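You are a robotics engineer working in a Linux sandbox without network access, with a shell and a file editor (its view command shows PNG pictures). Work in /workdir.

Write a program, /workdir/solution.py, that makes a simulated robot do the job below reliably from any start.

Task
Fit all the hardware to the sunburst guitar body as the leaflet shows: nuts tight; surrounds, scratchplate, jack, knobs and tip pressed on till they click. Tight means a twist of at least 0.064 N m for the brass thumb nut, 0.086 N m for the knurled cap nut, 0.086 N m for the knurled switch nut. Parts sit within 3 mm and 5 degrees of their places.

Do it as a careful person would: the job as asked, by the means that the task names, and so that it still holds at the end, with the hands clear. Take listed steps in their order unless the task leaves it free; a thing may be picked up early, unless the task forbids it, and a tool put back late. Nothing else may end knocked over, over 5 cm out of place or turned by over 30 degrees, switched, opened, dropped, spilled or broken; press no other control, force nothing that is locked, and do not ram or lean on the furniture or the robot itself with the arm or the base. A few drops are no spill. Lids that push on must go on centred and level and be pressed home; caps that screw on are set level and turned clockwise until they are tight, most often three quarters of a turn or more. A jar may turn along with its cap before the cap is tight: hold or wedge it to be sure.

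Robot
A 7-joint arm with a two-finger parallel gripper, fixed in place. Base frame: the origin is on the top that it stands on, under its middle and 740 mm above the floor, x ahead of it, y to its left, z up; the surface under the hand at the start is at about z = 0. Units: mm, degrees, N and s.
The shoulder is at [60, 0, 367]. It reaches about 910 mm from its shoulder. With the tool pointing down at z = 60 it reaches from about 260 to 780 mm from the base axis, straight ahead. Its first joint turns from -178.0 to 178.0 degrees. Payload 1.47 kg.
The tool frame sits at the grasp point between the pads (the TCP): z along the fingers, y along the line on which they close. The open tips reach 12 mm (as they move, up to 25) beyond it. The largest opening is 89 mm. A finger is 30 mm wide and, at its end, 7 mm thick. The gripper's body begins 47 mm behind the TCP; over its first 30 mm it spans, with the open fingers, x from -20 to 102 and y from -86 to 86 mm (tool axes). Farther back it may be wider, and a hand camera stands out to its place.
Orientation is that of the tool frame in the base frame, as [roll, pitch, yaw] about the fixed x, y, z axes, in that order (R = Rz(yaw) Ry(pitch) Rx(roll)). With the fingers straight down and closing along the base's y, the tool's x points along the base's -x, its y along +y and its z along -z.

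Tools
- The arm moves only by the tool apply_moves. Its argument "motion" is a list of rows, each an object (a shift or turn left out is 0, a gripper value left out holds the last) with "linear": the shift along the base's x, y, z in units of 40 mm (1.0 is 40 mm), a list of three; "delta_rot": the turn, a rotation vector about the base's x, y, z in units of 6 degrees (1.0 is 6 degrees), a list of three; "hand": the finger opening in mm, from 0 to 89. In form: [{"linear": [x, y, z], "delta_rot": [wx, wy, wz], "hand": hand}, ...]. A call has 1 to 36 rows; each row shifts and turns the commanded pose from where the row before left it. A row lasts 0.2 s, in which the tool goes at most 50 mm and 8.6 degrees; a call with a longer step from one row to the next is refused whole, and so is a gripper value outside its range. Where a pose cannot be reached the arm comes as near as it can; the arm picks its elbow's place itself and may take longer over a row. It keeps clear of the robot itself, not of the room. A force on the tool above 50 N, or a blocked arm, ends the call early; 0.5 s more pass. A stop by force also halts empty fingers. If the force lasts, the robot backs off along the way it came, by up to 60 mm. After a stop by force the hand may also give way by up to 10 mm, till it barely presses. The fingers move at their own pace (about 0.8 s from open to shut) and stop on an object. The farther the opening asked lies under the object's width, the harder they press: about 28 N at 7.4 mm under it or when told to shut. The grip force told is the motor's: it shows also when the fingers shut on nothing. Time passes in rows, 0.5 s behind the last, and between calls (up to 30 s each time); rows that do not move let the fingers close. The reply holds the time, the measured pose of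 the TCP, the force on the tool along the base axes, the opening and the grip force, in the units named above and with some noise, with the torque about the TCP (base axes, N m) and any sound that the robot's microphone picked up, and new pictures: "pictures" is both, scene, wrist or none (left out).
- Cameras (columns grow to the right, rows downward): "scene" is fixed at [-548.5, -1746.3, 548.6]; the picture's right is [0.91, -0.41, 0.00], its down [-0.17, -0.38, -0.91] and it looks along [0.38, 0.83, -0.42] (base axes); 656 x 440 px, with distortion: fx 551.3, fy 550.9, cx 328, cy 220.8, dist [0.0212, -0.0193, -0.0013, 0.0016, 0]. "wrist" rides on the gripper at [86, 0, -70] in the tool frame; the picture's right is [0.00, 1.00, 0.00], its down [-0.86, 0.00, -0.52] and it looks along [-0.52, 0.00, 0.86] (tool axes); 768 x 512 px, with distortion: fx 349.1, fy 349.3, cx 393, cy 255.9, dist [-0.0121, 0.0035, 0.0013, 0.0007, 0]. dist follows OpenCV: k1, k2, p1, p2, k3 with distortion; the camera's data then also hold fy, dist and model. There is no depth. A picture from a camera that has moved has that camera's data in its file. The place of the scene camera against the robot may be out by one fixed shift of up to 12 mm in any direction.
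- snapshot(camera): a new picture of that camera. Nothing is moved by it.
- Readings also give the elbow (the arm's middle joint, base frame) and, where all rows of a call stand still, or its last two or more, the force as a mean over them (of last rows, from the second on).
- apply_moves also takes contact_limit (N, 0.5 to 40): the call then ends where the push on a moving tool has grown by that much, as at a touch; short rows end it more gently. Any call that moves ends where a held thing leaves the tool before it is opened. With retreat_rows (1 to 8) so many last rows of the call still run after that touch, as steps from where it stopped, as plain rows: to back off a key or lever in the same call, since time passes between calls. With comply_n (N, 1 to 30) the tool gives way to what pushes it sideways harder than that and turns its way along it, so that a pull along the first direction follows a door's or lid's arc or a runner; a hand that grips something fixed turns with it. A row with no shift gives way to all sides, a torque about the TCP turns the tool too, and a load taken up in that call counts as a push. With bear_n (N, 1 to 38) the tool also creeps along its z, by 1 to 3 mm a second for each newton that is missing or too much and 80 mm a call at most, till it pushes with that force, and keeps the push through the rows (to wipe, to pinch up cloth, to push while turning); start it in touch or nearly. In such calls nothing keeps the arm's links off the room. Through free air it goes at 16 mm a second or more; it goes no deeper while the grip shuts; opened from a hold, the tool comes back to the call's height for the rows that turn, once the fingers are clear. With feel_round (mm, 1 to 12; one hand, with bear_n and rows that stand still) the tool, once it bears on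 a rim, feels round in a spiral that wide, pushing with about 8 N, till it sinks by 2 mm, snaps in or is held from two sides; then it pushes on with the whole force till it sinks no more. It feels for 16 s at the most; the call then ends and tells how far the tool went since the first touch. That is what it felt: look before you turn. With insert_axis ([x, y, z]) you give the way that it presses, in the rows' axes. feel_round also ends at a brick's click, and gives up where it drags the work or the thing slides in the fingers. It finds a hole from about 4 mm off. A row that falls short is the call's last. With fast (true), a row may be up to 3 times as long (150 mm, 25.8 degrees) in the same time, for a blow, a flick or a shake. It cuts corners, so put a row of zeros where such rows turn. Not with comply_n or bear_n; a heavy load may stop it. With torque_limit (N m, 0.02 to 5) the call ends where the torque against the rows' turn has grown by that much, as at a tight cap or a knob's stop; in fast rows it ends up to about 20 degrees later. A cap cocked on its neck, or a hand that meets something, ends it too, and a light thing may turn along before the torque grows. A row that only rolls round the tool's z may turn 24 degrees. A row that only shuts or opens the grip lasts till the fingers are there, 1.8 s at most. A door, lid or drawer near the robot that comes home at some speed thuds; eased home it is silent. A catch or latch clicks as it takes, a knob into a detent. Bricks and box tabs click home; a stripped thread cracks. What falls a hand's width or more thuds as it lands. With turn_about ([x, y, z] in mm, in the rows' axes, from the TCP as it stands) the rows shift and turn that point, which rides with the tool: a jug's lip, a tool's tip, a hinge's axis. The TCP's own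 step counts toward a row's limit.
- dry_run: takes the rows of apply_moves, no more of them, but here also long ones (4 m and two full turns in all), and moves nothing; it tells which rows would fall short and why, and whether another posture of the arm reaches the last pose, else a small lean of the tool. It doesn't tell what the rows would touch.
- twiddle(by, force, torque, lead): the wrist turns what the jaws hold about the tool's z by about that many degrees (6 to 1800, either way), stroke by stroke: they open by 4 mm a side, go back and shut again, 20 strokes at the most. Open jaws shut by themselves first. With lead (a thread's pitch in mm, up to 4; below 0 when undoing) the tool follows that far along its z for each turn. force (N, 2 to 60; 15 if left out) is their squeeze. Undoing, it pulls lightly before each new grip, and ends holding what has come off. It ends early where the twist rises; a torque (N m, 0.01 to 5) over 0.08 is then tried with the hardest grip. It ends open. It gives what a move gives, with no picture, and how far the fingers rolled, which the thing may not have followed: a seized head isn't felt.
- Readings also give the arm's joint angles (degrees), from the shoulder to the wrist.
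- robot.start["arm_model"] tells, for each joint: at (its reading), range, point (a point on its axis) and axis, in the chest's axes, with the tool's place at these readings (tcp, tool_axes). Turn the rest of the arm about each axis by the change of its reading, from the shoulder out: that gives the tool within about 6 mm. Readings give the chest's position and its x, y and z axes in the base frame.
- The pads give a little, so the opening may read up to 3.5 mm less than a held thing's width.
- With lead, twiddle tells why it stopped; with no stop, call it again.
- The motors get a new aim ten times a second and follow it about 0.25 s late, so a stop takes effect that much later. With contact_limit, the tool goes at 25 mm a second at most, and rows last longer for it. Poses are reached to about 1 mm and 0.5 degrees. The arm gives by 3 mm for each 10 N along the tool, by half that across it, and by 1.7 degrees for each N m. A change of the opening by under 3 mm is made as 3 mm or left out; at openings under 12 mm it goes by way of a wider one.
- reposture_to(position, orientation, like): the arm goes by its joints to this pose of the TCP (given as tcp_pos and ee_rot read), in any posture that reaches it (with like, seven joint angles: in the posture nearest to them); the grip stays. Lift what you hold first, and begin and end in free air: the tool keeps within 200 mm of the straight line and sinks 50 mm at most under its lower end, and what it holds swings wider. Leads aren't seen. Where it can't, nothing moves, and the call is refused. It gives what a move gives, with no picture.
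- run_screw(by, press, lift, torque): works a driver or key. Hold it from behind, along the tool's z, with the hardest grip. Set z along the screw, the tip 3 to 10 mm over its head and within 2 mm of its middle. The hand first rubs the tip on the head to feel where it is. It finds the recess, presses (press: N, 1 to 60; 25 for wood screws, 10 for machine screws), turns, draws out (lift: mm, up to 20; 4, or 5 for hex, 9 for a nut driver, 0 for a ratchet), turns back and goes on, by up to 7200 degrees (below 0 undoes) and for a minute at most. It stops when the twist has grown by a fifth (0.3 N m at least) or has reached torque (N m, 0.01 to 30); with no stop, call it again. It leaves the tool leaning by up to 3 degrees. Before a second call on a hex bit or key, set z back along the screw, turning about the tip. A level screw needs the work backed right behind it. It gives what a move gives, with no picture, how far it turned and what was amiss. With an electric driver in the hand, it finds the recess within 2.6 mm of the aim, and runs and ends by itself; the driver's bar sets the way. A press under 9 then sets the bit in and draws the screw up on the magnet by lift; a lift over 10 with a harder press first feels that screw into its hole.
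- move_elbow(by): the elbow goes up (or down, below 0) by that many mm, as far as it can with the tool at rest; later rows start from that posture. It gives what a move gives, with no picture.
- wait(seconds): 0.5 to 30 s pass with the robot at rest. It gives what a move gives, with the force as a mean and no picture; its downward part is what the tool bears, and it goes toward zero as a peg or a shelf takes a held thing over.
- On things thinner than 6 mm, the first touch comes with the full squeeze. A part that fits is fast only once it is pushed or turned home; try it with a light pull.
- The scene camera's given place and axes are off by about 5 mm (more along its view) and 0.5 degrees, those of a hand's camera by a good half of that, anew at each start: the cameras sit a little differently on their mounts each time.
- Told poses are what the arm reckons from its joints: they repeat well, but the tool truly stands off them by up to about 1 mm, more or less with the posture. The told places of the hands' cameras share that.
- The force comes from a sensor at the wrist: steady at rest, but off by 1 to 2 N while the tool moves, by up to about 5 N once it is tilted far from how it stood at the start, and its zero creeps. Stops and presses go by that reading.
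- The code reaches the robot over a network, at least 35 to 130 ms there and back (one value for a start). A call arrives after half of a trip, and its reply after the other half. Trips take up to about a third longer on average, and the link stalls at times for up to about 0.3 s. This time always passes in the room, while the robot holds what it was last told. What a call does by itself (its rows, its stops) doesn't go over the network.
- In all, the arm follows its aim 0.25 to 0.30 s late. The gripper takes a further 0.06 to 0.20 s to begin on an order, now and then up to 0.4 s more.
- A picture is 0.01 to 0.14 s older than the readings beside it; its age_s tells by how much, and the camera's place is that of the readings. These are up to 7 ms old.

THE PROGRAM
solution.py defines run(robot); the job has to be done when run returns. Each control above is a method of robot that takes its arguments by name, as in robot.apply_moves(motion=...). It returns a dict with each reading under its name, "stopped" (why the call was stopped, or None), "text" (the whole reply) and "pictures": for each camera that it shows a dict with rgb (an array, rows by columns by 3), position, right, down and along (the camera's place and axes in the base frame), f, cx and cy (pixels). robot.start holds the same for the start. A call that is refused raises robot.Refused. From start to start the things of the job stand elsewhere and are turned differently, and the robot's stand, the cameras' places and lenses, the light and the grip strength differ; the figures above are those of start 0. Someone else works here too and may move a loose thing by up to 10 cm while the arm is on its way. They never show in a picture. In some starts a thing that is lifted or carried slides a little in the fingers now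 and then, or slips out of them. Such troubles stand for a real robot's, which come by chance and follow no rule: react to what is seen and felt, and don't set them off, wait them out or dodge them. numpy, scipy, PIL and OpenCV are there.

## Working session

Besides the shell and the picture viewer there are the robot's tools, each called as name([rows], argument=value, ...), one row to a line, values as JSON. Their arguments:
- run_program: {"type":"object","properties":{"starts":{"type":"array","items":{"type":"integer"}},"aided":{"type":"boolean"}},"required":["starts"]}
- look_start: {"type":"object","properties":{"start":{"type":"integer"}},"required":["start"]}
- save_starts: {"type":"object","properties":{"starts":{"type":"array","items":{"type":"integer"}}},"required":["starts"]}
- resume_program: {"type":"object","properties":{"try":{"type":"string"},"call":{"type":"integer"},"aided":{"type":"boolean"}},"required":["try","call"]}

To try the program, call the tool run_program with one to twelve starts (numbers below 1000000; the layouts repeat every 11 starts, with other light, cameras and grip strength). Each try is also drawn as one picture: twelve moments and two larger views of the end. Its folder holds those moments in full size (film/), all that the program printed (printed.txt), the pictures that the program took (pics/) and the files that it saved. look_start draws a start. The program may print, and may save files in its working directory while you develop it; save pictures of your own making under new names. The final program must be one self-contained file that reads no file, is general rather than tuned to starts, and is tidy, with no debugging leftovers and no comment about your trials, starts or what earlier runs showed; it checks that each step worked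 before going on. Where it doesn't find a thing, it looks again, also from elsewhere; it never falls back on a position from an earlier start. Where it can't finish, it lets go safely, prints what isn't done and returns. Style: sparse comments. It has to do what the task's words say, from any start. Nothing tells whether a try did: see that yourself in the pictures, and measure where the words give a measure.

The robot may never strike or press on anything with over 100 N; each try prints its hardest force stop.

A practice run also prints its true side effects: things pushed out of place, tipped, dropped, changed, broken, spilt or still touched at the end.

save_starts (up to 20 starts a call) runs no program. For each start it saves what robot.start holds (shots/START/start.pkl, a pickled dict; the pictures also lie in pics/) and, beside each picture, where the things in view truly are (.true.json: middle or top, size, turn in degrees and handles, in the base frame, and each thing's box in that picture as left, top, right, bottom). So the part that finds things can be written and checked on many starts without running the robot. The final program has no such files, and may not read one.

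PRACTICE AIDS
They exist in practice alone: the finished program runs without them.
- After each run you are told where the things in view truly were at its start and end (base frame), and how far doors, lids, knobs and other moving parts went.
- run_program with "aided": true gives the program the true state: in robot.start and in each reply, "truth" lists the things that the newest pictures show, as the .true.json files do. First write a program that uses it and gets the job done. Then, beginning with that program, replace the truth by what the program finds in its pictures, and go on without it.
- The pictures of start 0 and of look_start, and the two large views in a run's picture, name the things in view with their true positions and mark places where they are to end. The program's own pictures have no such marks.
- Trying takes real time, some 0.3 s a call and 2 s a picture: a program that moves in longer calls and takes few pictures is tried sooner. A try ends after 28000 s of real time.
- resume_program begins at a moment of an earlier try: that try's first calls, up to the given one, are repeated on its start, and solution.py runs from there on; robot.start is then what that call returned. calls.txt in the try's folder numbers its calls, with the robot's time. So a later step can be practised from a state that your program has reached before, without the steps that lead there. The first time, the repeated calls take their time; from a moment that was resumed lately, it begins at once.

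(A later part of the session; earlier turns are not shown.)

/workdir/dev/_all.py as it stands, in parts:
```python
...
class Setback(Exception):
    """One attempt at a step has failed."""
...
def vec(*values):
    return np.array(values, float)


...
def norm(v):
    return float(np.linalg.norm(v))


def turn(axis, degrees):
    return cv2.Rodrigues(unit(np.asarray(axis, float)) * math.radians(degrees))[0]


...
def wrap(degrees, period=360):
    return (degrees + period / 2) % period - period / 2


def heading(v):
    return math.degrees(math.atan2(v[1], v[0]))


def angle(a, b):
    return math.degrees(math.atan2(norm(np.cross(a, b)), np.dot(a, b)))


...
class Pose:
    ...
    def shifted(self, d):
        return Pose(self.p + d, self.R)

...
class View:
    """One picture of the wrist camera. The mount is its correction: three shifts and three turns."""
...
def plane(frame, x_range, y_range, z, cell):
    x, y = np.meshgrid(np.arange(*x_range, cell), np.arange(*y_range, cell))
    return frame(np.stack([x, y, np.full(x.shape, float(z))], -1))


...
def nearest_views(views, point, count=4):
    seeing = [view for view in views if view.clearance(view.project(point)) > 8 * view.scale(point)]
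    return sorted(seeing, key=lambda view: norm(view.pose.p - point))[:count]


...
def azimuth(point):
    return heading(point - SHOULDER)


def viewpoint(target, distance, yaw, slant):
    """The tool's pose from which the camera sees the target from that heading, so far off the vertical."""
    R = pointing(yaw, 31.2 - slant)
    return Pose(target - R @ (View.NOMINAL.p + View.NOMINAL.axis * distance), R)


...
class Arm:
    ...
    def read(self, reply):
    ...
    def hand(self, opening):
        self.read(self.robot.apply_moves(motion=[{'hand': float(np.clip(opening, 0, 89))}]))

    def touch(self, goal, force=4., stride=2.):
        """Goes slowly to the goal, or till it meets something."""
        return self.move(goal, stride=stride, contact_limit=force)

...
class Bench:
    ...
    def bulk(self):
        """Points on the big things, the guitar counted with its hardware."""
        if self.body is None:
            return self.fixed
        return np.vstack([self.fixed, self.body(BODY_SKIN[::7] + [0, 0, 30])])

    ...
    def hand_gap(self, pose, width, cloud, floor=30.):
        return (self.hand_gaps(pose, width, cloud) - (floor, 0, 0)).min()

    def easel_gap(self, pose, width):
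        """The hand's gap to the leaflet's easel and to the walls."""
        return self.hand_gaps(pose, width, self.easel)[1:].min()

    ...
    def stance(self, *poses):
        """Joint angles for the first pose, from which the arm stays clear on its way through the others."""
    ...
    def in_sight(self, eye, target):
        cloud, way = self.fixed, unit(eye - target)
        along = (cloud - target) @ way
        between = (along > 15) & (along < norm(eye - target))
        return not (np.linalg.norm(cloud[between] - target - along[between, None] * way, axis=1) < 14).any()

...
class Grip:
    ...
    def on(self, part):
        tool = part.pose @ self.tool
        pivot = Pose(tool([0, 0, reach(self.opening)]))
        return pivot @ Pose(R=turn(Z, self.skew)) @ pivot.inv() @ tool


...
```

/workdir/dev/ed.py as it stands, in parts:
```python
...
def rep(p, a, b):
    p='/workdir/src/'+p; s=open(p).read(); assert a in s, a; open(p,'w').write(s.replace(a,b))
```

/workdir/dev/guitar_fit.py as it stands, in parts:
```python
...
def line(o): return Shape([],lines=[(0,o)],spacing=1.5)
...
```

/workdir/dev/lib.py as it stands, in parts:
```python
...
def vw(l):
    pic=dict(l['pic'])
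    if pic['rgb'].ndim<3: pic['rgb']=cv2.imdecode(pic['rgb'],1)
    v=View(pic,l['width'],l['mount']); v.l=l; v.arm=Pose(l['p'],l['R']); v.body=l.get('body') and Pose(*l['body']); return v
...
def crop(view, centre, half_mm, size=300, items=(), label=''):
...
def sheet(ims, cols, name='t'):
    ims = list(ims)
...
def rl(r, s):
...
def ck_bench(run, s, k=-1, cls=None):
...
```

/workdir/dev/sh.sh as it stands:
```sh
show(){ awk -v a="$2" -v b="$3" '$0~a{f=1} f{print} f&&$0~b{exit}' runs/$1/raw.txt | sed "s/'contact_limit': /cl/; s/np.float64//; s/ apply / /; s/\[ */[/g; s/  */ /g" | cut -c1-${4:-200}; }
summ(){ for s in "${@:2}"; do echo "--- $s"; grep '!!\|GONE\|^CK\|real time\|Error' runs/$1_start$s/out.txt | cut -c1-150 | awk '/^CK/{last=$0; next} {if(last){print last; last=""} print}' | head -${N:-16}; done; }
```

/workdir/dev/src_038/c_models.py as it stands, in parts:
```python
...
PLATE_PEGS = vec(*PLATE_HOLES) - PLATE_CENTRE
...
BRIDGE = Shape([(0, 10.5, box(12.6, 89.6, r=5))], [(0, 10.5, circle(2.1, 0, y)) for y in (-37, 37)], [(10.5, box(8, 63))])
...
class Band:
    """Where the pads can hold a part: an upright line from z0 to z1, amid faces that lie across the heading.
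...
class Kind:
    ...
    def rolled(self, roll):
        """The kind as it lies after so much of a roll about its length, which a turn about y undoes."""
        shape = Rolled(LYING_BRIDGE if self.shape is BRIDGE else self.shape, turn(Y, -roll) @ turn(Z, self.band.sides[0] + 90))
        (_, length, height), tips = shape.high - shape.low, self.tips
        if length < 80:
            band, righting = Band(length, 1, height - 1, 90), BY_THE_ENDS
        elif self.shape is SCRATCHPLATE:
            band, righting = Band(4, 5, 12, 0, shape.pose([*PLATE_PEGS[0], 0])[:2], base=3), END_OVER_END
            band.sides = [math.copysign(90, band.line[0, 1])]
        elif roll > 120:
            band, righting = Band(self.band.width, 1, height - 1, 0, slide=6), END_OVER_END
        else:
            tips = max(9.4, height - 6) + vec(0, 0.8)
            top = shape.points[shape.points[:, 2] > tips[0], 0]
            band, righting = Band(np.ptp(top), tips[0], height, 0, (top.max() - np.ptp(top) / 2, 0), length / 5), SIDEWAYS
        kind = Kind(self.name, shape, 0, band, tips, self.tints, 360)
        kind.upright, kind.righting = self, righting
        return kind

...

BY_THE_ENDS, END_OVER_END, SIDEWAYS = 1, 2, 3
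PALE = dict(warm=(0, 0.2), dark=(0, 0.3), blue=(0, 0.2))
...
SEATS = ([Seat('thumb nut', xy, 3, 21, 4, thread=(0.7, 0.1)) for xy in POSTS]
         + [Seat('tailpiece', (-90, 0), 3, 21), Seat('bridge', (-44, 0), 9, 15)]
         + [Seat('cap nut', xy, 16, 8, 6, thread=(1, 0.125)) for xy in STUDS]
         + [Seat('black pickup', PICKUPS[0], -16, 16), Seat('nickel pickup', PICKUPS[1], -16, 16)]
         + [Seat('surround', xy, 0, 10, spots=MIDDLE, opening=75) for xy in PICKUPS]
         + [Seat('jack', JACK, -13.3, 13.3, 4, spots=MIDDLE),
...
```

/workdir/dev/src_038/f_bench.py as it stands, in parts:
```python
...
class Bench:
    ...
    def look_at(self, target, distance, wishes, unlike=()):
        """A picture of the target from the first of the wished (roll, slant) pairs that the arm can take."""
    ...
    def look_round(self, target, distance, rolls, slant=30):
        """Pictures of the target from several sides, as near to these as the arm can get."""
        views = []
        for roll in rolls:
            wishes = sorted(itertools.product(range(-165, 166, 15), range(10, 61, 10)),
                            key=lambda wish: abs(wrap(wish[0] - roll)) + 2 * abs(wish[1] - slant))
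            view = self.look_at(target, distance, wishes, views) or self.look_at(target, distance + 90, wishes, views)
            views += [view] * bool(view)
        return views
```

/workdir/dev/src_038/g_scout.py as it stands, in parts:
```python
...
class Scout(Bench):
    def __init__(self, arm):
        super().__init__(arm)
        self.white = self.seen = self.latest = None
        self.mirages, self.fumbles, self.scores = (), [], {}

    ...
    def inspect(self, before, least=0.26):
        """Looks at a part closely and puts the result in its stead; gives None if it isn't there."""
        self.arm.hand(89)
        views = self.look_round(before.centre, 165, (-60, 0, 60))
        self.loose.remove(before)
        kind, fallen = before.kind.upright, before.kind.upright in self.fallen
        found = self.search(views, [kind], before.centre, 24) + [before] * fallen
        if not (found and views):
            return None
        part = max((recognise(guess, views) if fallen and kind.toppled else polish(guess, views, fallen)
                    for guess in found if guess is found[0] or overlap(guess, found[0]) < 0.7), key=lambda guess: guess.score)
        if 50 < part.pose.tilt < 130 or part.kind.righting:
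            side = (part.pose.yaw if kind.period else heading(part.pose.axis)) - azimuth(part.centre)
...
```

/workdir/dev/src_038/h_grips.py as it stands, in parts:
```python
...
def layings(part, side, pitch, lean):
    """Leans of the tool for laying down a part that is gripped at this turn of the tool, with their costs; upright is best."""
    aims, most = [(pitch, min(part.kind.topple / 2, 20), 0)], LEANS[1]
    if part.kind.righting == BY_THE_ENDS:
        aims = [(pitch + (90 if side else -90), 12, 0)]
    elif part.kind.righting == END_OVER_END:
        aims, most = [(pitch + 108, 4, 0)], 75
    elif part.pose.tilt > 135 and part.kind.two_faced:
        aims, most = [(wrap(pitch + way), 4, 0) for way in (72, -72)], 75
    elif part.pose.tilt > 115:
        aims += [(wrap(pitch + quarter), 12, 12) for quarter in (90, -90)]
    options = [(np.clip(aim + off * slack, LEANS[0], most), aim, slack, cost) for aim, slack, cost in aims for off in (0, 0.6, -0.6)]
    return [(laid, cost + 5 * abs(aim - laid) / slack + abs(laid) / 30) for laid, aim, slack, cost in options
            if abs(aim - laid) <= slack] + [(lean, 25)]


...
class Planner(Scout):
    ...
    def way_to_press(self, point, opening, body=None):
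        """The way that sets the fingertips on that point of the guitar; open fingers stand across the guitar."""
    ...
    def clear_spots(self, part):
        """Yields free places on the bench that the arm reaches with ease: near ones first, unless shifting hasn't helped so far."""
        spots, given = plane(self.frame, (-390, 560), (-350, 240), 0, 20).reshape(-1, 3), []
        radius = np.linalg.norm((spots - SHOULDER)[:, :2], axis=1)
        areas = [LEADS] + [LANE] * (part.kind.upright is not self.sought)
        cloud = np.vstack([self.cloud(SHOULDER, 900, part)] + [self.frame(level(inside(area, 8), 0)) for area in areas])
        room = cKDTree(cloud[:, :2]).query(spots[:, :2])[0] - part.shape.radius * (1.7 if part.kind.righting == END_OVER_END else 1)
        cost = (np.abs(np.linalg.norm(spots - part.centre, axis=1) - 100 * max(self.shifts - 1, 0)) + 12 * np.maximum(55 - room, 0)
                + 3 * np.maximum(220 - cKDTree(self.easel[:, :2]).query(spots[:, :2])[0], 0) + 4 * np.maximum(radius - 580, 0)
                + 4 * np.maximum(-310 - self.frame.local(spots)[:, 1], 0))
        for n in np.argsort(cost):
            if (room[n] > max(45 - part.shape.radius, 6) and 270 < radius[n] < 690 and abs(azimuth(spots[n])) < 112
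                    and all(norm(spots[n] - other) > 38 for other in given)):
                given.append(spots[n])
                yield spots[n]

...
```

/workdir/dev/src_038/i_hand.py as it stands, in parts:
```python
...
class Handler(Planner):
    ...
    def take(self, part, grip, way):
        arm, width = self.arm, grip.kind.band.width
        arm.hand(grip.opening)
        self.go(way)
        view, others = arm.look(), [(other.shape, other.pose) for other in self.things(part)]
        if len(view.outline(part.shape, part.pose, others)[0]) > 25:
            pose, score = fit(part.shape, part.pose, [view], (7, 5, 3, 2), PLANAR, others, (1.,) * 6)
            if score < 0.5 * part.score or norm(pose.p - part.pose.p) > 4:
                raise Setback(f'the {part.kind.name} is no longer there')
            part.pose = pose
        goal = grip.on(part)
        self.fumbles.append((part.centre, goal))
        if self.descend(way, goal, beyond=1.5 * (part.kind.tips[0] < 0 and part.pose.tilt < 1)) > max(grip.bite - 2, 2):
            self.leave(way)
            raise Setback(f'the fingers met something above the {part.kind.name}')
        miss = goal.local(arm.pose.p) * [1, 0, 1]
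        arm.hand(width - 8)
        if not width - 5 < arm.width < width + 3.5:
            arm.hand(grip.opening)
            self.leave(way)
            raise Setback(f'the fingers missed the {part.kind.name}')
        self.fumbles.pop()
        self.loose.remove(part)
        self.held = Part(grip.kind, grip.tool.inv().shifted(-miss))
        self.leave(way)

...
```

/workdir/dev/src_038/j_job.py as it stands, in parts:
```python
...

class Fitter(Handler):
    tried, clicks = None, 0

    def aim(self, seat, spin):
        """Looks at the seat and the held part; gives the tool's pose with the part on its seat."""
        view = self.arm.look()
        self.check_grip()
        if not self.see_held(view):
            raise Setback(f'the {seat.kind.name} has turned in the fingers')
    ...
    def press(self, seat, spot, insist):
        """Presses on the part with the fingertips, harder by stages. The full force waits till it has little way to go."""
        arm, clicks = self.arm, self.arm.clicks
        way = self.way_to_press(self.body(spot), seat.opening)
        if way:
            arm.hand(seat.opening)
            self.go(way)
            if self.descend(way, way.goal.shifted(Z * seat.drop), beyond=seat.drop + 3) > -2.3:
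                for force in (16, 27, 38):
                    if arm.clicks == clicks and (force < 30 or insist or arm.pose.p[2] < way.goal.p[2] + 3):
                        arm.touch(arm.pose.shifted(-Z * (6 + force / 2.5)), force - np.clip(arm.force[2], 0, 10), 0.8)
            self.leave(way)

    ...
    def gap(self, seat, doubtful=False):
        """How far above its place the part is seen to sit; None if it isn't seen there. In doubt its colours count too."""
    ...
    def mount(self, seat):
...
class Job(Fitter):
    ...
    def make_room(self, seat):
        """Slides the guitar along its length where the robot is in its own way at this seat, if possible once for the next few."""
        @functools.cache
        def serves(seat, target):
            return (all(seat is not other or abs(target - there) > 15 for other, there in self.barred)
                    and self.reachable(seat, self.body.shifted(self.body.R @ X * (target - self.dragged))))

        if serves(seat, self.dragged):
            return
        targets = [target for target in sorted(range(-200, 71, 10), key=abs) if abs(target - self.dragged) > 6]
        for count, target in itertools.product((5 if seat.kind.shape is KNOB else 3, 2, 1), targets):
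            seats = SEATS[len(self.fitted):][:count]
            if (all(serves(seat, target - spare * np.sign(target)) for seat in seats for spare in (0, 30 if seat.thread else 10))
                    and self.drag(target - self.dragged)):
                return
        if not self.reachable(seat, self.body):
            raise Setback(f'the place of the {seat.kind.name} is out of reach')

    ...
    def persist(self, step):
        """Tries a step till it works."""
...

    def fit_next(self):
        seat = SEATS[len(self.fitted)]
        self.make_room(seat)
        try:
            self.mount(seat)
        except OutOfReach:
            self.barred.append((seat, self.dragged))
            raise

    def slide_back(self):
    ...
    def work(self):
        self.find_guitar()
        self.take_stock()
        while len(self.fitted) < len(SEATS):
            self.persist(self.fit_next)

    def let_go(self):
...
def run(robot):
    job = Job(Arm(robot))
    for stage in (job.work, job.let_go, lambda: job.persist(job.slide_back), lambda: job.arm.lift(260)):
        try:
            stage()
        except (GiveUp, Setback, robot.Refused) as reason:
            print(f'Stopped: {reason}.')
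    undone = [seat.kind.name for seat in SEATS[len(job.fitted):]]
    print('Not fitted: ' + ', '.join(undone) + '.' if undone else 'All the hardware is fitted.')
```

```bash
cd /workdir; cat /tmp/t12.py; sed -n '/def fake_bench/,$p' dev/lib.py; sed -n '/def wall_gap/,/def swing_check/p;/def travel/,/def look_at/p' src/f_bench.py
```

```text
exec(open('/workdir/dev/lib.py').read())
import sys
def case(run,s,i0,name,c):
    L=rl(run,s); j=ck_bench(run,s,0); j.arm.hand=lambda w:0; K=KINDS[name]
    V=[vw(L[i]) for i in range(i0,i0+5)]; calls=[V[:3],V[3:]]; j.look_round=lambda *a:calls.pop(0)
    c=j.frame(vec(*c)); p=Part(K,Pose(c-K.shape.centre)); j.loose=[o for o in j.loose if o.kind is not K and norm(o.centre-c)>25]+[p]; j.fallen=[K]; j.sought=K
    q=j.inspect(p)
    if not q: print(name,'GONE'); return
    print('##',s,name,q.kind.righting,round(q.score,2),j.frame.local(q.centre),round(q.pose.tilt))
    for mk in (False,True):
        t=time.time(); r=j.plan_shift(q,mk); print('  ',mk,'%.1fs'%(time.time()-t),r and (j.frame.local(r[0].on(q).p),'lean %.0f>%.0f open %.0f bite %.1f cost %.0f skew %d'%(facing(r[0].on(q).R)[1],r[0].lean,r[0].opening,r[0].bite,r[0].cost,r[0].skew), 'low %.1f'%r[0].on(q)(box_corners(finger_boxes(r[0].kind.band.width)))[:,2].min()))
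    j.go=lambda w:print('   go',j.frame.local(w.goal.p),wrap(facing(w.goal.R)[0]-j.frame.yaw)); j.descend=lambda *a,**k:0; j.arm.touch=lambda p,f:print('   push',j.frame.R.T@(p.p-j.arm.pose.p)); j.arm.lift=lambda z:0
    t=time.time(); j.nudge(q); print('   nudge %.1fs'%(time.time()-t))
for a in eval(sys.argv[1]): case(*a)
def fake_bench(s, cls=None):
    V,G=survey(s); a=fake_arm(s); b=(cls or Planner)(a); b.settle(G)
    F,tp,tR,white=pickle.load(open(f'/workdir/dev/found{s}.pkl','rb')); b.white=white; b.tray=Part(None,flat(*tp[:2],0,Pose(tp,tR).yaw),TRAY)
    b.loose=[Part(KINDS[n],Pose(p,R)) for n,p,R,m in F]
    for p in b.loose:
        if not p.kind.period:
            t=p.pose.tilt; t=0 if t<7 else 180 if t>173 else t; p.pose.R=turn(Z,heading(p.pose.axis))@turn(Y,t)
        b.ground(p)
    return b
def rl(r, s):
    d=f'/workdir/runs/{r}_start{s}/'
    if os.path.exists(d+'log.pkl'): return pickle.load(open(d+'log.pkl','rb'))
    f=open(d+'log.pks','rb'); L=[]
    while True:
        try: L.append(pickle.load(f))
        except Exception: return L
def ck_bench(run, s, k=-1, cls=None):
    c=pickle.load(open(f'/workdir/runs/{run}_start{s}/ck.pkl','rb'))[k]; a=fake_arm(s%11); j=(cls or Job)(a)
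    a.mount=c['mount']; j.settle(Pose(*c['frame']).shifted(Z*TOP)); j.body=Pose(*c['body']); j.white=c['white']; vars(j).update(c['extra'])
    j.tray=Part(None,Pose(*c['tray']),TRAY); j.fitted=SEATS[:c['n']]
    for n,p,m,sc in c['loose']: j.loose.append(Part(KINDS[n],Pose(*p))); j.loose[-1].merit,j.loose[-1].score=m,sc
    return j
    def wall_gap(self, points):
        if self.frame is None:
            return 99.
        u, v, _ = self.frame.local(points).T
        return min(u.min() - LEFT_WALL, BACK_WALL - v.max())

    def hand_gaps(self, pose, width, *clouds):
        """How far the hand, with what it holds, stays off the bench top, its bounds and each cloud."""
        boxes = np.vstack([hand_boxes(width), finger_boxes(width)])
        corners, brink = pose(box_corners(boxes)), 99.
        if self.held:
            skin = self.held.skin
            corners, brink = np.vstack([corners, pose(skin[::5])]), self.frame.local(pose.p)[1] - FRONT_EDGE - 45
            skin[:, 1] = np.abs(skin[:, 1])
            boxes = np.vstack([boxes, [[skin.min(0), skin.max(0)]]])
        near = [cloud[np.linalg.norm(cloud - pose([0, 0, -110]), axis=1) < 240] for cloud in clouds]
        return vec(corners[:, 2].min(), min(self.wall_gap(corners), brink), *[box_gap(pose.local(cloud), boxes) for cloud in near])

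    def hand_gap(self, pose, width, cloud, floor=30.):
        return (self.hand_gaps(pose, width, cloud) - (floor, 0, 0)).min()

    def easel_gap(self, pose, width):
        """The hand's gap to the leaflet's easel and to the walls."""
        return self.hand_gaps(pose, width, self.easel)[1:].min()

    def arm_gap(self, links):
        if np.unwrap(np.arctan2(*(links[:, :2] - MAST).T[::-1])).min() < math.radians(-160):
            return -99.
        gap = min(mast_gap(links), np.linalg.norm(links[-4:] - SHOULDER, axis=1).min() - 120, links[4:, 2].min() - 100)
        if self.frame is not None:
            _, v, z = self.frame.local(links).T
            gap = min(gap, self.wall_gap(links) - 60, np.maximum(z - 268, 0.58 * z - 0.81 * (v - 155)).min() - 60)
        return gap

    def leeway(self, joints, poses, most_bend=176):
        """The arm's least gap as it goes from these joint angles through the poses."""
        arm, gap = self.arm, 99
        for pose in poses:
            before, joints = joints, arm.solve(pose, joints)
            if joints is None or joints[3] > most_bend:
                return -99
            gap = min(gap, self.arm_gap(arm.links(joints)[1]), 70 - np.abs(joints - before).max())
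        return gap

    def stance(self, *poses):
        """Joint angles for the first pose, from which the arm stays clear on its way through the others."""
        best, most = None, -12.
        for swing in (0, 40, -40, 100, 140, -100, -140, 200):
            first, gap = self.arm.posture(poses[0], swing), -99
            if first is not None and all(np.abs(first - end).max() >= 12 for end in self.dead_ends):
                gap = self.leeway(first, poses, 176 if best is not None or not swing else 165)
            if gap > most + 5:
                best, most = first, gap
            if most > 10 or (best is None and swing == -40 and gap == -99 and azimuth(poses[0].p) < 100):
                break
        return best

    def swing_check(self):
    def travel(self, goal, joints=None):
        """Goes through free air to the goal; tells whether it got there."""
        arm = self.arm
        joints = self.stance(goal) if joints is None else joints
        if joints is None:
            return False
        self.retrace(lambda: mast_gap(arm.links(arm.joints)[1]) < 30)
        if self.follow(goal, joints):
            return True
        if self.twisted():
            self.untwist()
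            return self.follow(goal, joints)
        return False

    def in_sight(self, eye, target):
        cloud, way = self.fixed, unit(eye - target)
        along = (cloud - target) @ way
        between = (along > 15) & (along < norm(eye - target))
        return not (np.linalg.norm(cloud[between] - target - along[between, None] * way, axis=1) < 14).any()

    def look_at(self, target, distance, wishes, unlike=()):
```

```bash
cd /workdir; cat > /tmp/t20.py <<'E'
exec(open('/workdir/dev/lib.py').read())
import collections
for s,c in ((74,(259,319,8)),(83,(279.8,333,12))):
    j=ck_bench('038',s,-1); arm=j.arm; arm.width=89
    t=j.frame(vec(*c)); cloud=j.bulk()
    L=rl('038',s)
    for i in (range(201,205) if s==74 else range(256,261)):
        v=vw(L[i]); d=v.pose.p-t; print(i,L[i]['tag'],'dist %.0f roll %.0f slant %.0f'%(norm(d),wrap(heading(d)-azimuth(t)),angle(d,Z)))
    for dist in (165,255,345):
        cnt=collections.Counter(); ok=[]
        for roll,slant in itertools.product(range(-165,166,15),range(0,71,10)):
            pose=viewpoint(t,dist,azimuth(t)+roll,slant); eye=pose(View.NOMINAL.p)
            if j.easel_gap(pose,89)<=25: cnt['easel']+=1
            elif j.hand_gap(pose,89,cloud)<=20: cnt['hand']+=1
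            elif not j.in_sight(eye,t): cnt['sight']+=1
            elif j.stance(pose) is None: cnt['stance']+=1
            else: ok.append((roll,slant,round(j.easel_gap(pose,89))))
        print(s,dist,dict(cnt),ok)
E
OMP_NUM_THREADS=1 python3 /tmp/t20.py
```

```text
201 spot_guitar dist 455 roll 142 slant 51
202 spot_guitar dist 554 roll 139 slant 59
203 inspect dist 254 roll -134 slant 59
204 take dist 323 roll -128 slant 14
74 165 {'easel': 184} []
74 255 {'easel': 177} [(-150, 60, 25), (-150, 70, 32), (-135, 50, 37), (-135, 60, 49), (-135, 70, 59), (-120, 60, 41), (-120, 70, 57)]
74 345 {'easel': 154, 'sight': 9} [(-165, 30, 60), (-165, 40, 80), (-165, 50, 94), (-165, 60, 99), (-165, 70, 99), (-150, 30, 54), (-150, 40, 89), (-150, 50, 99), (-150, 60, 99), (-150, 70, 99), (-135, 30, 39), (-135, 40, 76), (-135, 50, 99), (-135, 60, 99), (-135, 70, 99), (-120, 40, 40), (-120, 50, 66), (-120, 60, 90), (-120, 70, 99), (-105, 60, 36), (-105, 70, 49)]
256 take dist 222 roll -144 slant 16
257 spot_guitar dist 469 roll 142 slant 53
258 spot_guitar dist 574 roll 140 slant 61
259 inspect dist 258 roll -135 slant 50
260 take dist 207 roll -143 slant 17
83 165 {'easel': 184} []
83 255 {'easel': 176} [(-150, 50, 30), (-150, 60, 37), (-150, 70, 43), (-135, 50, 44), (-135, 60, 64), (-135, 70, 74), (-120, 60, 31), (-120, 70, 47)]
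83 345 {'easel': 157, 'sight': 6} [(-165, 30, 51), (-165, 40, 71), (-165, 50, 85), (-165, 60, 92), (-165, 70, 93), (-150, 30, 42), (-150, 40, 87), (-150, 50, 99), (-150, 60, 99), (-150, 70, 99), (-135, 30, 27), (-135, 40, 66), (-135, 50, 99), (-135, 60, 99), (-135, 70, 99), (-120, 40, 30), (-120, 50, 57), (-120, 60, 82), (-120, 70, 99), (-105, 60, 28), (-105, 70, 42)]
```

```bash
cd /workdir; cat > /tmp/e1.py <<'E'
exec(open('/workdir/dev/ed.py').read())
rep('f_bench.py',"""            view = self.look_at(target, distance, wishes, views) or self.look_at(target, distance + 90, wishes, views)
            views += [view] * bool(view)
""","""            views += itertools.islice(filter(None, (self.look_at(target, distance + more, wishes, views) for more in (0, 90, 170))), 1)
""")
rep('g_scout.py',"self.mirages, self.fumbles, self.scores = (), [], {}","self.mirages, self.fumbles, self.glimpses, self.scores = (), [], [], {}")
rep('g_scout.py',"""        views = self.look_round(before.centre, 165, (-60, 0, 60))
""","""        views = self.look_round(before.centre, 165, (-60, 0, 60)) + nearest_views(self.glimpses, before.centre)
""")
rep('i_hand.py',"""            if score < 0.5 * part.score or norm(pose.p - part.pose.p) > 4:
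                raise Setback(f'the {part.kind.name} is no longer there')
            part.pose = pose
        goal = grip.on(part)
""","""            if score > 0.5 * part.score and norm(pose.p - part.pose.p) < 4:
                part.pose = pose
            elif len(self.glimpses) < 2:
                self.glimpses.append(view)
                raise Setback(f'the {part.kind.name} is no longer there')
        goal, self.glimpses = grip.on(part), []
""")
E
python3 /tmp/e1.py; awk '/== scratchplate/{f=1} f' runs/038_start80/out.txt | grep -v "spot_guitar\|look_about\|add_missing" | cut -c1-150 | head -44; sed -n 1,59p src/c_models.py | grep -n -i -A6 "PLATE"
```

```text
== scratchplate
  inspect v145 scratchplate  [437.6 140.9   6.3] t0 s0.69 [true-est [ 0.6 -0.1  0.7] t0]
  take scratchplate lean 0>0 roll -20 bite 5.5 w40.2 miss [-0.3  0.  -0.6]
  !! insert t2118 v146: the part has left the fingers
== scratchplate
  inspect v157 scratchplate ROLL0 [420.9 181.2   6.4] t0 s0.61 [true-est [ 1.  -0.2  0.6] t180]
  take scratchplate lean 40>40 roll -41 bite 6.2 w5.2 miss [-0.5  0.   0.8]
  lay [ 469.  -331.     7.6] t0
  inspect v163 scratchplate ROLL0 [ 470.  -328.1    6.4] t0 s0.61 [true-est [0.1 0.1 0.6] t180]
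  !! take t2256 v164: the fingers missed the scratchplate
== scratchplate
  inspect v171 scratchplate ROLL0 [ 470.3 -328.3    6.4] t0 s0.62 [true-est [ 0.4 -0.5  0.6] t180]
  take scratchplate lean 0>0 roll 81 bite 7.0 w4.9 miss [-0.1  0.  -0.4]
  lay [ 470.1 -329.8    7.6] t0
  inspect v177 scratchplate ROLL0 [ 469.8 -328.6    6.4] t0 s0.62 [true-est [ 0.2 -0.8  0.6] t180]
  take scratchplate lean 0>0 roll 81 bite 7.0 w4.9 miss [-0.3  0.   0.5]
  lay [ 470.4 -329.4    7.2] t0
  inspect v183 scratchplate ROLL0 [ 470.9 -328.5    6.4] t0 s0.58 [true-est [-0.2 -0.2  0.6] t180]
  take scratchplate lean 0>0 roll 82 bite 7.0 w4.9 miss [0.4 0.  0. ]
  lay [ 469.8 -330.3    7.6] t0
  inspect v189 scratchplate ROLL0 [ 469.7 -329.6    6.4] t0 s0.63 [true-est [0.3 0.1 0.6] t180]
  take scratchplate lean 0>0 roll 81 bite 7.0 w5.2 miss [-0.2  0.   0.9]
  lay [ 470.3 -330.2    6.8] t0
  inspect v195 scratchplate ROLL0 [ 470.8 -329.4    6.4] t0 s0.59 [true-est [ 0.7 -0.1  0.6] t180]
  take scratchplate lean 0>0 roll 82 bite 7.0 w5.2 miss [-0.7  0.  -0.5]
  lay [ 469.5 -329.9    7.9] t0
  inspect v201 scratchplate ROLL0 [ 470.  -329.1    6.4] t0 s0.60 [true-est [ 0.  -0.3  0.6] t180]
  take scratchplate lean 0>0 roll 82 bite 7.0 w4.9 miss [ 0.2  0.  -0.1]
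  lay [ 469.8 -329.8    7.6] t0
  inspect v207 scratchplate ROLL0 [ 470.3 -329.2    6.4] t0 s0.57 [true-est [-0.3 -0.3  0.6] t180]
  take scratchplate lean 0>0 roll 82 bite 7.0 w5.2 miss [0.7 0.  0. ]
  lay [ 469.9 -329.4    7.5] t0
  inspect v213 scratchplate ROLL0 [ 470.4 -329.     6.4] t0 s0.58 [true-est [0.3 0.3 0.6] t180]
  take scratchplate lean 0>0 roll 82 bite 7.0 w4.9 miss [-0.2  0.   0. ]
  lay [ 469.2 -329.6    7.4] t0
  !! mount t2666 v214: the scratchplate does not lie right
== scratchplate
  inspect v221 scratchplate ROLL0 [ 469.5 -329.5    6.4] t0 s0.63 [true-est [0.5 0.1 0.6] t180]
  take scratchplate lean 0>0 roll 81 bite 7.0 w4.9 miss [-0.1  0.   0.1]
  lay [ 469.6 -330.2    7.7] t0
  inspect v227 scratchplate ROLL0 [ 469.7 -329.3    6.4] t0 s0.62 [true-est [ 0.3 -0.2  0.6] t180]
  take scratchplate lean 0>0 roll 81 bite 7.0 w4.9 miss [0.1 0.  0.2]
  lay [ 470.1 -329.7    7.4] t0
  inspect v233 scratchplate ROLL0 [ 470.3 -328.9    6.4] t0 s0.61 [true-est [0.5 0.2 0.6] t180]
15:PLATE_HOLES = ((34, -60), (128, -58), (118, -90))
16-CAVITIES = [box(39.1, 71.1, *xy) for xy in PICKUPS] + [box(50.1, 28.3, *BATTERY)]
17:HOLES = [circle(6.45, *JACK)] + [circle(2.35, *xy) for xy in PLATE_HOLES]
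18-OPENINGS = Shape([], lines=[(0, outline) for outline in CAVITIES + HOLES])
19-POST = Shape([(0, 3, circle(5.5)), (3, 22, circle(2))], cone=(22, 24, 2, 1.2), spacing=1)
20-STUD = Shape([(0, 3, circle(7)), (3, 21, circle(4))], cone=(21, 24, 4, 2.8), spacing=1)
21-SHAFT = Shape([(3, 13.5, circle(3))], cone=(13.5, 15.4, 3, 2), spacing=1)
22-TOGGLE = Shape([(0, 9, circle(6)), (9, 11, circle(5)), (11, 24, circle(1.7))], spacing=1)
23-FIXTURES = [(shape, flat(*xy, 0)) for shape, places in ((POST, POSTS), (STUD, STUDS), (SHAFT, VOLUMES + TONES), (TOGGLE, [SWITCH]))
--
36:PLATE_CENTRE = vec(80, -74)
37:PLATE_PEGS = vec(*PLATE_HOLES) - PLATE_CENTRE
38:PLATE_OUTLINE = vec((-55.6, 23.4), (-54.2, 4.5), (-52.3, 1.4), (-30, -13.7), (25, -23), (46.5, -24.8), (49.7, -23.5),
39-                    (51.8, -20.4), (58, 3.7), (56.4, 22.7), (54, 25), (-54, 25))
40-THUMB_NUT = Shape([(0, 5.8, circle(9.7))], [(0, 5.8, circle(2.4))], spacing=1.2)
41-CAP_NUT = Shape([(0, 9.8, circle(8.9))], [(0, 9, circle(4.4))], cone=(9.8, 11.8, 8.9, 7.6), spacing=1.2)
42-SWITCH_NUT = Shape([(0, 7.6, circle(9.6))], [(0, 7.6, circle(6.4))], spacing=1.2)
43-WASHER = Shape([(0, 2.4, circle(15.8))], [(0, 2.4, circle(6.6))], spacing=1.5)
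44-KNOB = Shape([(0, 14.2, circle(12.3))], [(0, 11, circle(3.4))], dots(15, 7, [(0, 0)]), spacing=1.5)
--
56:SCRATCHPLATE = Shape([(0, 10, circle(2, *xy)) for xy in PLATE_PEGS] + [(10, 12.5, PLATE_OUTLINE)], lines=dots(12.7, 2.5, PLATE_PEGS))
57-
58-PEGS = zip(itertools.product((-52, 0, 52), (78, 26, -26, -78)), (5, 8.6, 6.5, 6, 0, 6, 6, 5, 6, 8.6, 6.5, 5),
59-           (1.4, 5.5, 3.5, 2.6, 0, 2.6, 2.6, 1.6, 2.6, 5.5, 3.5, 1.6))
```

```bash
cd /workdir; cat > /tmp/v1.py <<'E'
exec(open('/workdir/dev/lib.py').read())
L=rl('038',80); j=ck_bench('038',80,-1)
c=j.frame(vec(470,-328.1,6.4))
ims=[crop(vw(L[i]),c,65,500,[],str(i)) for i in (162,163)]
sheet(ims,2)
E
OMP_NUM_THREADS=1 python3 /tmp/v1.py; . dev/sh.sh; show 038_start80 'inspect v163' 'take t2256' 200 | grep -v dry_run | tail -12; grep -n "50 N\|limit at" runs/038_start80/raw.txt | cut -c1-330
```

```text
## inspect v163 scratchplate ROLL0 [470. -328.1 6.4] t0 s0.61 [true-est [0.1 0.1 0.6] t180]
901 t2244 1 13.0 -> [657.3 -338. 28.2] [-180. 18.8 -60.6] F [-0.4 0.2 1.1] Mz 0.0 w 13.3 [-59 21 -1 138 1 40 0]
902 t2246 repos 0 -> [635.7 -281.9 42.8] [-179.9 30.2 29.8] F [1.6 -0.5 1.8] Mz -0.08 w 13.3 [-31 14 -7 149 -45 39 -27]
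903 t2247 1 {'pictures': 'wrist'} -> [636. -281.9 42.9] [-179.9 30.2 29.6] F [1.6 -0.5 1.9] Mz -0.08 w 13.3 [-31 14 -7 149 -45 39 -27]
904 t2249 10 [-0.7 -0.8 -46.2] {cl6.0} -> [636.3 -283.6 -3.6] [179.9 29.7 29.6] F [1.7 -0.5 1.8] Mz -0.08 w 13.3 [-31 24 -9 147 -51 32 -20]
905 t2251 5 [0.2 0.6 -8.7] {cl4.0} -> [636.1 -283.6 -11.5] [-179.9 30.2 29.6] F [1.6 -0.4 2. ] Mz -0.08 w 13.3 [-30 26 -9 146 -51 31 -19]
906 t2252 1 0.0 -> [636.2 -283.6 -11.6] [-179.9 30.2 29.6] F [1.7 -0.4 2. ] Mz -0.07 w 8.8 [-30 26 -9 146 -51 31 -19]
907 t2253 1 13.0 -> [636.2 -283.6 -11.6] [-179.9 30.2 29.6] F [1.7 -0.4 1.9] Mz -0.08 w 13.3 [-30 26 -9 146 -51 31 -19]
908 t2256 11 [0. 0. 54.3] {cl8} -> [636. -283.1 42.4] [180. 30.2 29.6] F [1.7 -0.1 1.5] Mz -0.06 w 13.3 [-31 14 -7 149 -45 38 -27]
## !! take t2256 v164: the fingers missed the scratchplate
1762:1537 t3550 apply 6 [  0.   -0.4 -11.9]  {'contact_limit': 3} -> [ 636.2 -286.1  -14.4] [180.   -0.1  29.4] F [0.4 1.3 4.5] Mz 0.01 w 4.9  stopped in row 6: the force on the tool passed its limit at 50 N (the readings are from after the stop) [-53  22   0 158  -2   0 -80]
1840:1607 t3689 apply 1  0.0  -> [ 636.8 -285.1  -14.6] [-179.9    0.    29. ] F [1.2 1.4 6.7] Mz -0.02 w 4.9  stopped in row 1: the force on the tool passed its limit at 50 N (the readings are from after the stop) [-52  22   0 158   0   0 -81]
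```

View /workdir/pics/t.jpg

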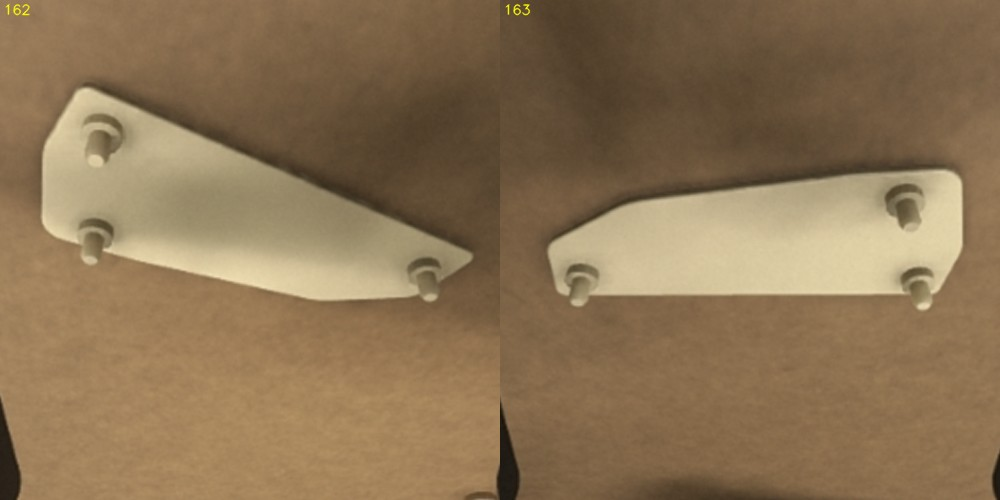

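```bash
cd /workdir; cat dev/x15.py; grep -n "class Rolled" -A16 src/a_geom.py; cat /tmp/t9.py
```

```text
import random
RNG = random.Random(START)
def dropper(j):
    a = j.arm; j.left = None
    def drop():
        j.left = None; here = a.pose; w = j.held.kind.band.width; d = turn(Z, RNG.uniform(0, 360)) @ X
        there = Pose(here.p + d * RNG.uniform(5, 30) + Z * 10, turn(turn(Z, RNG.uniform(0, 360)) @ X, RNG.uniform(10, 32)) @ here.R)
        if j.hand_gap(there, w + 20, j.bulk()) < 15 or j.leeway(a.joints, [there]) < 0: there = here.shifted(Z * 4)
        rows = a.rows(here, [there]); rows[-1]['hand'] = min(w + 20, 89)
        a.read(a.robot.apply_moves(motion=rows + [{}])); a.hand(w - 8); a.move(here); a.stalls += 1
        say('  INJECTED drop', j.held.kind.name, j.frame.local(here.p), a.width)
    jump = a.jump
    def g(*p):
        r = jump(*p)
        if j.left and j.held and r:
            j.left -= 1
            if j.left == 0: drop(); return False
        return r
    a.jump = g
    return drop
FORCE = [0]
_plan, _shift = Planner.plan_shift, Handler.shift
def plan_shift(j, part, makeshift=False):
    return None if part.kind.upright in j.fallen and FORCE[0] > makeshift else _plan(j, part, makeshift)
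def shift(j, *parts):
    forced = FORCE[0] * (parts[0].kind.upright in j.fallen)
    if forced: say('  FORCED', ('', 'pinch', 'push')[forced]); parts = parts[:1]
    try: return _shift(j, *parts)
    finally:
        if forced: FORCE[0] = 0
Planner.plan_shift, Handler.shift = plan_shift, shift
def drill(j):
    drop = dropper(j); j.find_guitar(); j.take_stock()
    for name in NAMES:
        if time.time() - T0 > 2300: break
        seats = [s for s in SEATS if s.kind.name == name] + [Seat(name, xy, 25, 0) for xy in ((45, 0), (120, 0), (120, 40), (-140, 0))]
        seat = next((s for s in seats if j.way_to_bare_seat(s, j.body)), None); todo = [1]; FORCE[:] = [RNG.choice((0, 0, 1, 1, 2))]
        if not seat: continue
        def step():
            say('==', name, f't{j.arm.reply["time"]:.0f} real {time.time() - T0:.0f}')
            if time.time() - T0 > 2800: raise GiveUp('time')
            way = j.fetch(seat); j.arm.look()
            say('  GOT', name, tr(j, seat.kind, j.arm.pose(j.held.centre)))
            if todo:
                todo.pop(); j.left = RNG.randint(1, 6); j.go(way); drop(); j.check_grip()
            j.lay(0)
        try: j.persist(step); say('  OK', name)
        except GiveUp as e: say('  !! SKIP', name, e); j.let_go()
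def flips(j):
    j.find_guitar(); j.take_stock()
    while len(j.fitted) < len(SEATS) and time.time() - T0 < 2300:
        kind = SEATS[len(j.fitted)].kind
        if kind.name != 'washer':
            def spoil():
                part = j.locate(kind); j.sought = kind
                if part.pose.tilt > 1: j.shift(part); part = j.locate(kind)
                j.fallen.append(kind); part.pose = part.pose @ Pose(2 * kind.shape.centre, turn(Y, 180)); say('  SPOIL', kind.name)
            j.persist(spoil)
        try: j.persist(j.fit_next)
        except GiveUp as e: say('  !! SKIP', e); j.let_go(); j.fitted.append(SEATS[len(j.fitted)])
ALL = ['jack', 'scratchplate', 'bridge', 'cap nut', 'black pickup', 'gold knob', 'tailpiece', 'scratchplate', 'surround', 'thumb nut', 'tip', 'nickel pickup', 'bridge', 'battery', 'scratchplate', 'black knob', 'cap nut', 'surround', 'switch nut', 'thumb nut', 'washer', 'tailpiece']
k = 2 * (START % 11); NAMES = ALL[k:] + ALL[:k]
if START == 63: Job.work = flips; SEATS[:] = [SEATS[0], SEATS[1]]
else: Job.work = drill
run = guarded(run)
238:class Rolled:
239-    """A shape turned over onto another face, with the origin amid that face."""
240-    MARCH = Shape.MARCH
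241-
242-    def __init__(self, shape, R):
243-        self.shape, self.spacing, self.radius = shape, shape.spacing, shape.radius
244-        self.pose = Pose(-R @ shape.centre * [1, 1, 0] - Z * (shape.points @ R[2]).min(), R)
245-        self.points, self.skin, self.bulk, self.flesh = map(self.pose, (shape.points, shape.skin, shape.bulk, shape.flesh))
246-        self.low, self.high, self.centre = self.points.min(0), self.points.max(0), self.pose(shape.centre)
247-
248-    def holds(self, points):
249-        return self.shape.holds(self.pose.local(points))
250-
251-    def covers(self, points):
252-        return self.shape.covers(self.pose.local(points))
253-
254-    def edges(self, eye):
exec(open('/workdir/dev/lib.py').read())
j=ck_bench('036',57,0); K=KINDS['scratchplate']; F=K.toppled[0]
j.loose=[p for p in j.loose if p.kind.name in('gold knob','black knob')]; j.fallen=[K]; j.sought=K
print(F.band.line[0],F.band.sides,F.topple,F.shape.low,F.shape.high)
for yaw in range(0,360,45):
    q=Part(F,j.frame@flat(409,140,0,yaw))
    for g in itertools.islice(grips(q,j.cloud(q.centre,330,q),False),2):
        tool=g.on(q); print(yaw,np.round(facing(tool.R)),g.lean,round(g.bite,1),round(g.cost,1),'corner',tool(box_corners(finger_boxes(4)))[:,2].min().round(1),bool(j.way_down(tool,g.opening,j.cloud(q.centre,330,q),detours=True)),bool(j.way_to_spot(q,Part(F,g.tool.inv()),g.lean)))
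print([(round(c,1),l) for c,t,b,l in holds(q,F.band.sides[0],-30,-30,False)][:5])
```

```bash
cd /workdir; cat > /tmp/e2.py <<'E'
exec(open('/workdir/dev/ed.py').read())
rep('c_models.py',"""            band, righting = Band(4, 5, 12, 0, shape.pose([*PLATE_PEGS[0], 0])[:2], base=3), END_OVER_END
            band.sides = [math.copysign(90, band.line[0, 1])]
""","""            band, righting, tips = Band(6.3, 4, 12, at=shape.pose([*PLATE_PEGS[2], 0])[:2], base=3), BY_A_PEG, (-1, 0)
            band.sides = [180 * (band.line[0, 0] < 0)]
""")
rep('c_models.py',"BY_THE_ENDS, END_OVER_END, SIDEWAYS = 1, 2, 3","BY_THE_ENDS, END_OVER_END, SIDEWAYS, BY_A_PEG = 1, 2, 3, 4")
rep('h_grips.py',"    elif part.kind.righting == END_OVER_END:\n","    elif part.kind.righting in (END_OVER_END, BY_A_PEG):\n")
rep('h_grips.py',"spots, given = plane(self.frame, (-390, 560), (-350, 240), 0, 20).reshape(-1, 3), []",
 "spots, given = plane(self.frame, (-390, 560), (-350, 240), 0, 20).reshape(-1, 3), [spot for spot, _ in self.fumbles]")
# press
rep('j_job.py',"""        arm, clicks = self.arm, self.arm.clicks
        way = self.way_to_press(self.body(spot), seat.opening)
""","""        arm, clicks = self.arm, self.arm.clicks
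        way = self.way_to_press(self.body(spot), seat.opening)
        down = -Z - SPRING * turn(Z, azimuth(self.body(spot))) @ X
""")
rep('j_job.py',"arm.touch(arm.pose.shifted(-Z * (6 + force / 2.5)), force","arm.touch(arm.pose.shifted(down * (6 + force / 2.5)), force")
rep('j_job.py',"class Fitter(Handler):","SPRING = 0.18  # under a load the arm springs outward by this share of what it springs up\n\n\nclass Fitter(Handler):")
# audit
rep('j_job.py',"""            seats = SEATS[len(self.fitted):][:count]
""","""            seats = self.bare_seats()[:count]
""")
rep('j_job.py',"""    def fit_next(self):
        seat = SEATS[len(self.fitted)]
        self.make_room(seat)
        try:
            self.mount(seat)
        except OutOfReach:
            self.barred.append((seat, self.dragged))
            raise
""","""    def bare_seats(self):
        return [seat for seat in SEATS if seat not in self.fitted]

    def check_bridge(self):
        \"\"\"Nothing holds the bridge down, so a hard snap may jolt it off its seat.\"\"\"
        seat = next((seat for seat in self.fitted if seat.kind.shape is BRIDGE), None)
        self.arm.hand(89)
        if seat and self.look_round(self.body(seat.place.p), 180, (0,), 40):
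            height = self.gap(seat)
            if height is None or height > 3.5:
                self.fitted.remove(seat)
                self.fallen.append(seat.kind)
                self.tried, self.lost = seat, self.body(seat.place.p)
                raise Setback('the bridge has come off its seat')

    def fit_next(self):
        seat = self.bare_seats()[0]
        self.make_room(seat)
        try:
            self.mount(seat)
        except OutOfReach:
            self.barred.append((seat, self.dragged))
            raise
""")
rep('j_job.py',"""        while len(self.fitted) < len(SEATS):
            self.persist(self.fit_next)
""","""        while self.bare_seats():
            self.persist(self.fit_next)
""")
rep('j_job.py',"undone = [seat.kind.name for seat in SEATS[len(job.fitted):]]","undone = [seat.kind.name for seat in job.bare_seats()]")
E
python3 /tmp/e2.py; sed -n '/^def scan/,$p' src/d_search.py; sed -n '/def sunk/,/def check_grip/p' src/f_bench.py
```

```text
def scan(relief, views, white, wanted, fallen, known, floor, sunk):
    """Finds the wanted kinds, the plainest first. No part lies within another, nor above the floor without a bearer."""
    wanted, found = list(wanted), []

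    def free(part, most):
        return all(overlap(part, other) < most for other in known + found) and not (floor and sunk(part))

    def borne(part):
        return part.foot < floor + 6 or any(other.shape.covers(other.pose.local(part.skin - Z * depth)).any()
                                            for other in known + found if other.shape in (TRAY, SCRATCHPLATE) for depth in (1.5, 4))

    for thing in known:
        relief.erase(thing)
    for least in (1.3, 0.7, 0.15):
        guesses = []
        for kind in [form for kind in dict.fromkeys(wanted) for form in [kind] + kind.toppled * (kind in fallen)]:
            tumbled = kind.upright in fallen
            for tilt in kind.slants(tumbled):
                likely = (Part(kind, pose) for pose in relief.propose(kind.shape, turns(kind, tilt), 50))
                likely = (part for part in likely if free(part, 0.35)
                          and off_colour(part, nearest_views(views, part.centre), white, fallen) < 0.25)
                for part in itertools.islice(likely, 4 * wanted.count(kind.upright) + 4):
                    near = nearest_views(views, part.centre)
                    appraise(refine(part, near, tilt % 180 != 0 or (kind.period and tumbled)), near, white, fallen)
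                    part.merit -= 0.08 * (tilt != 0) + 0.4 * (tilt > 45 and kind.mirrors and not tumbled)
                    guesses.append(part)
        for part in sorted(guesses, key=lambda part: -part.merit):
            if part.merit > least + 0.7 * (not borne(part)) and part.kind.upright in wanted and free(part, 0.2):
                wanted.remove(part.kind.upright)
                found.append(part)
                relief.erase(part)
    return found
    def sunk(self, part):
        """Whether the part would lie within the guitar's wood."""
        points = self.body.local(part.pose(part.shape.bulk))
        floor = -16 * sum(within(points, outline) for outline in CAVITIES)
        return (within(points, BODY) & (points[:, 2] < floor - 4)).mean() > 0.08

    def check_grip(self):
```

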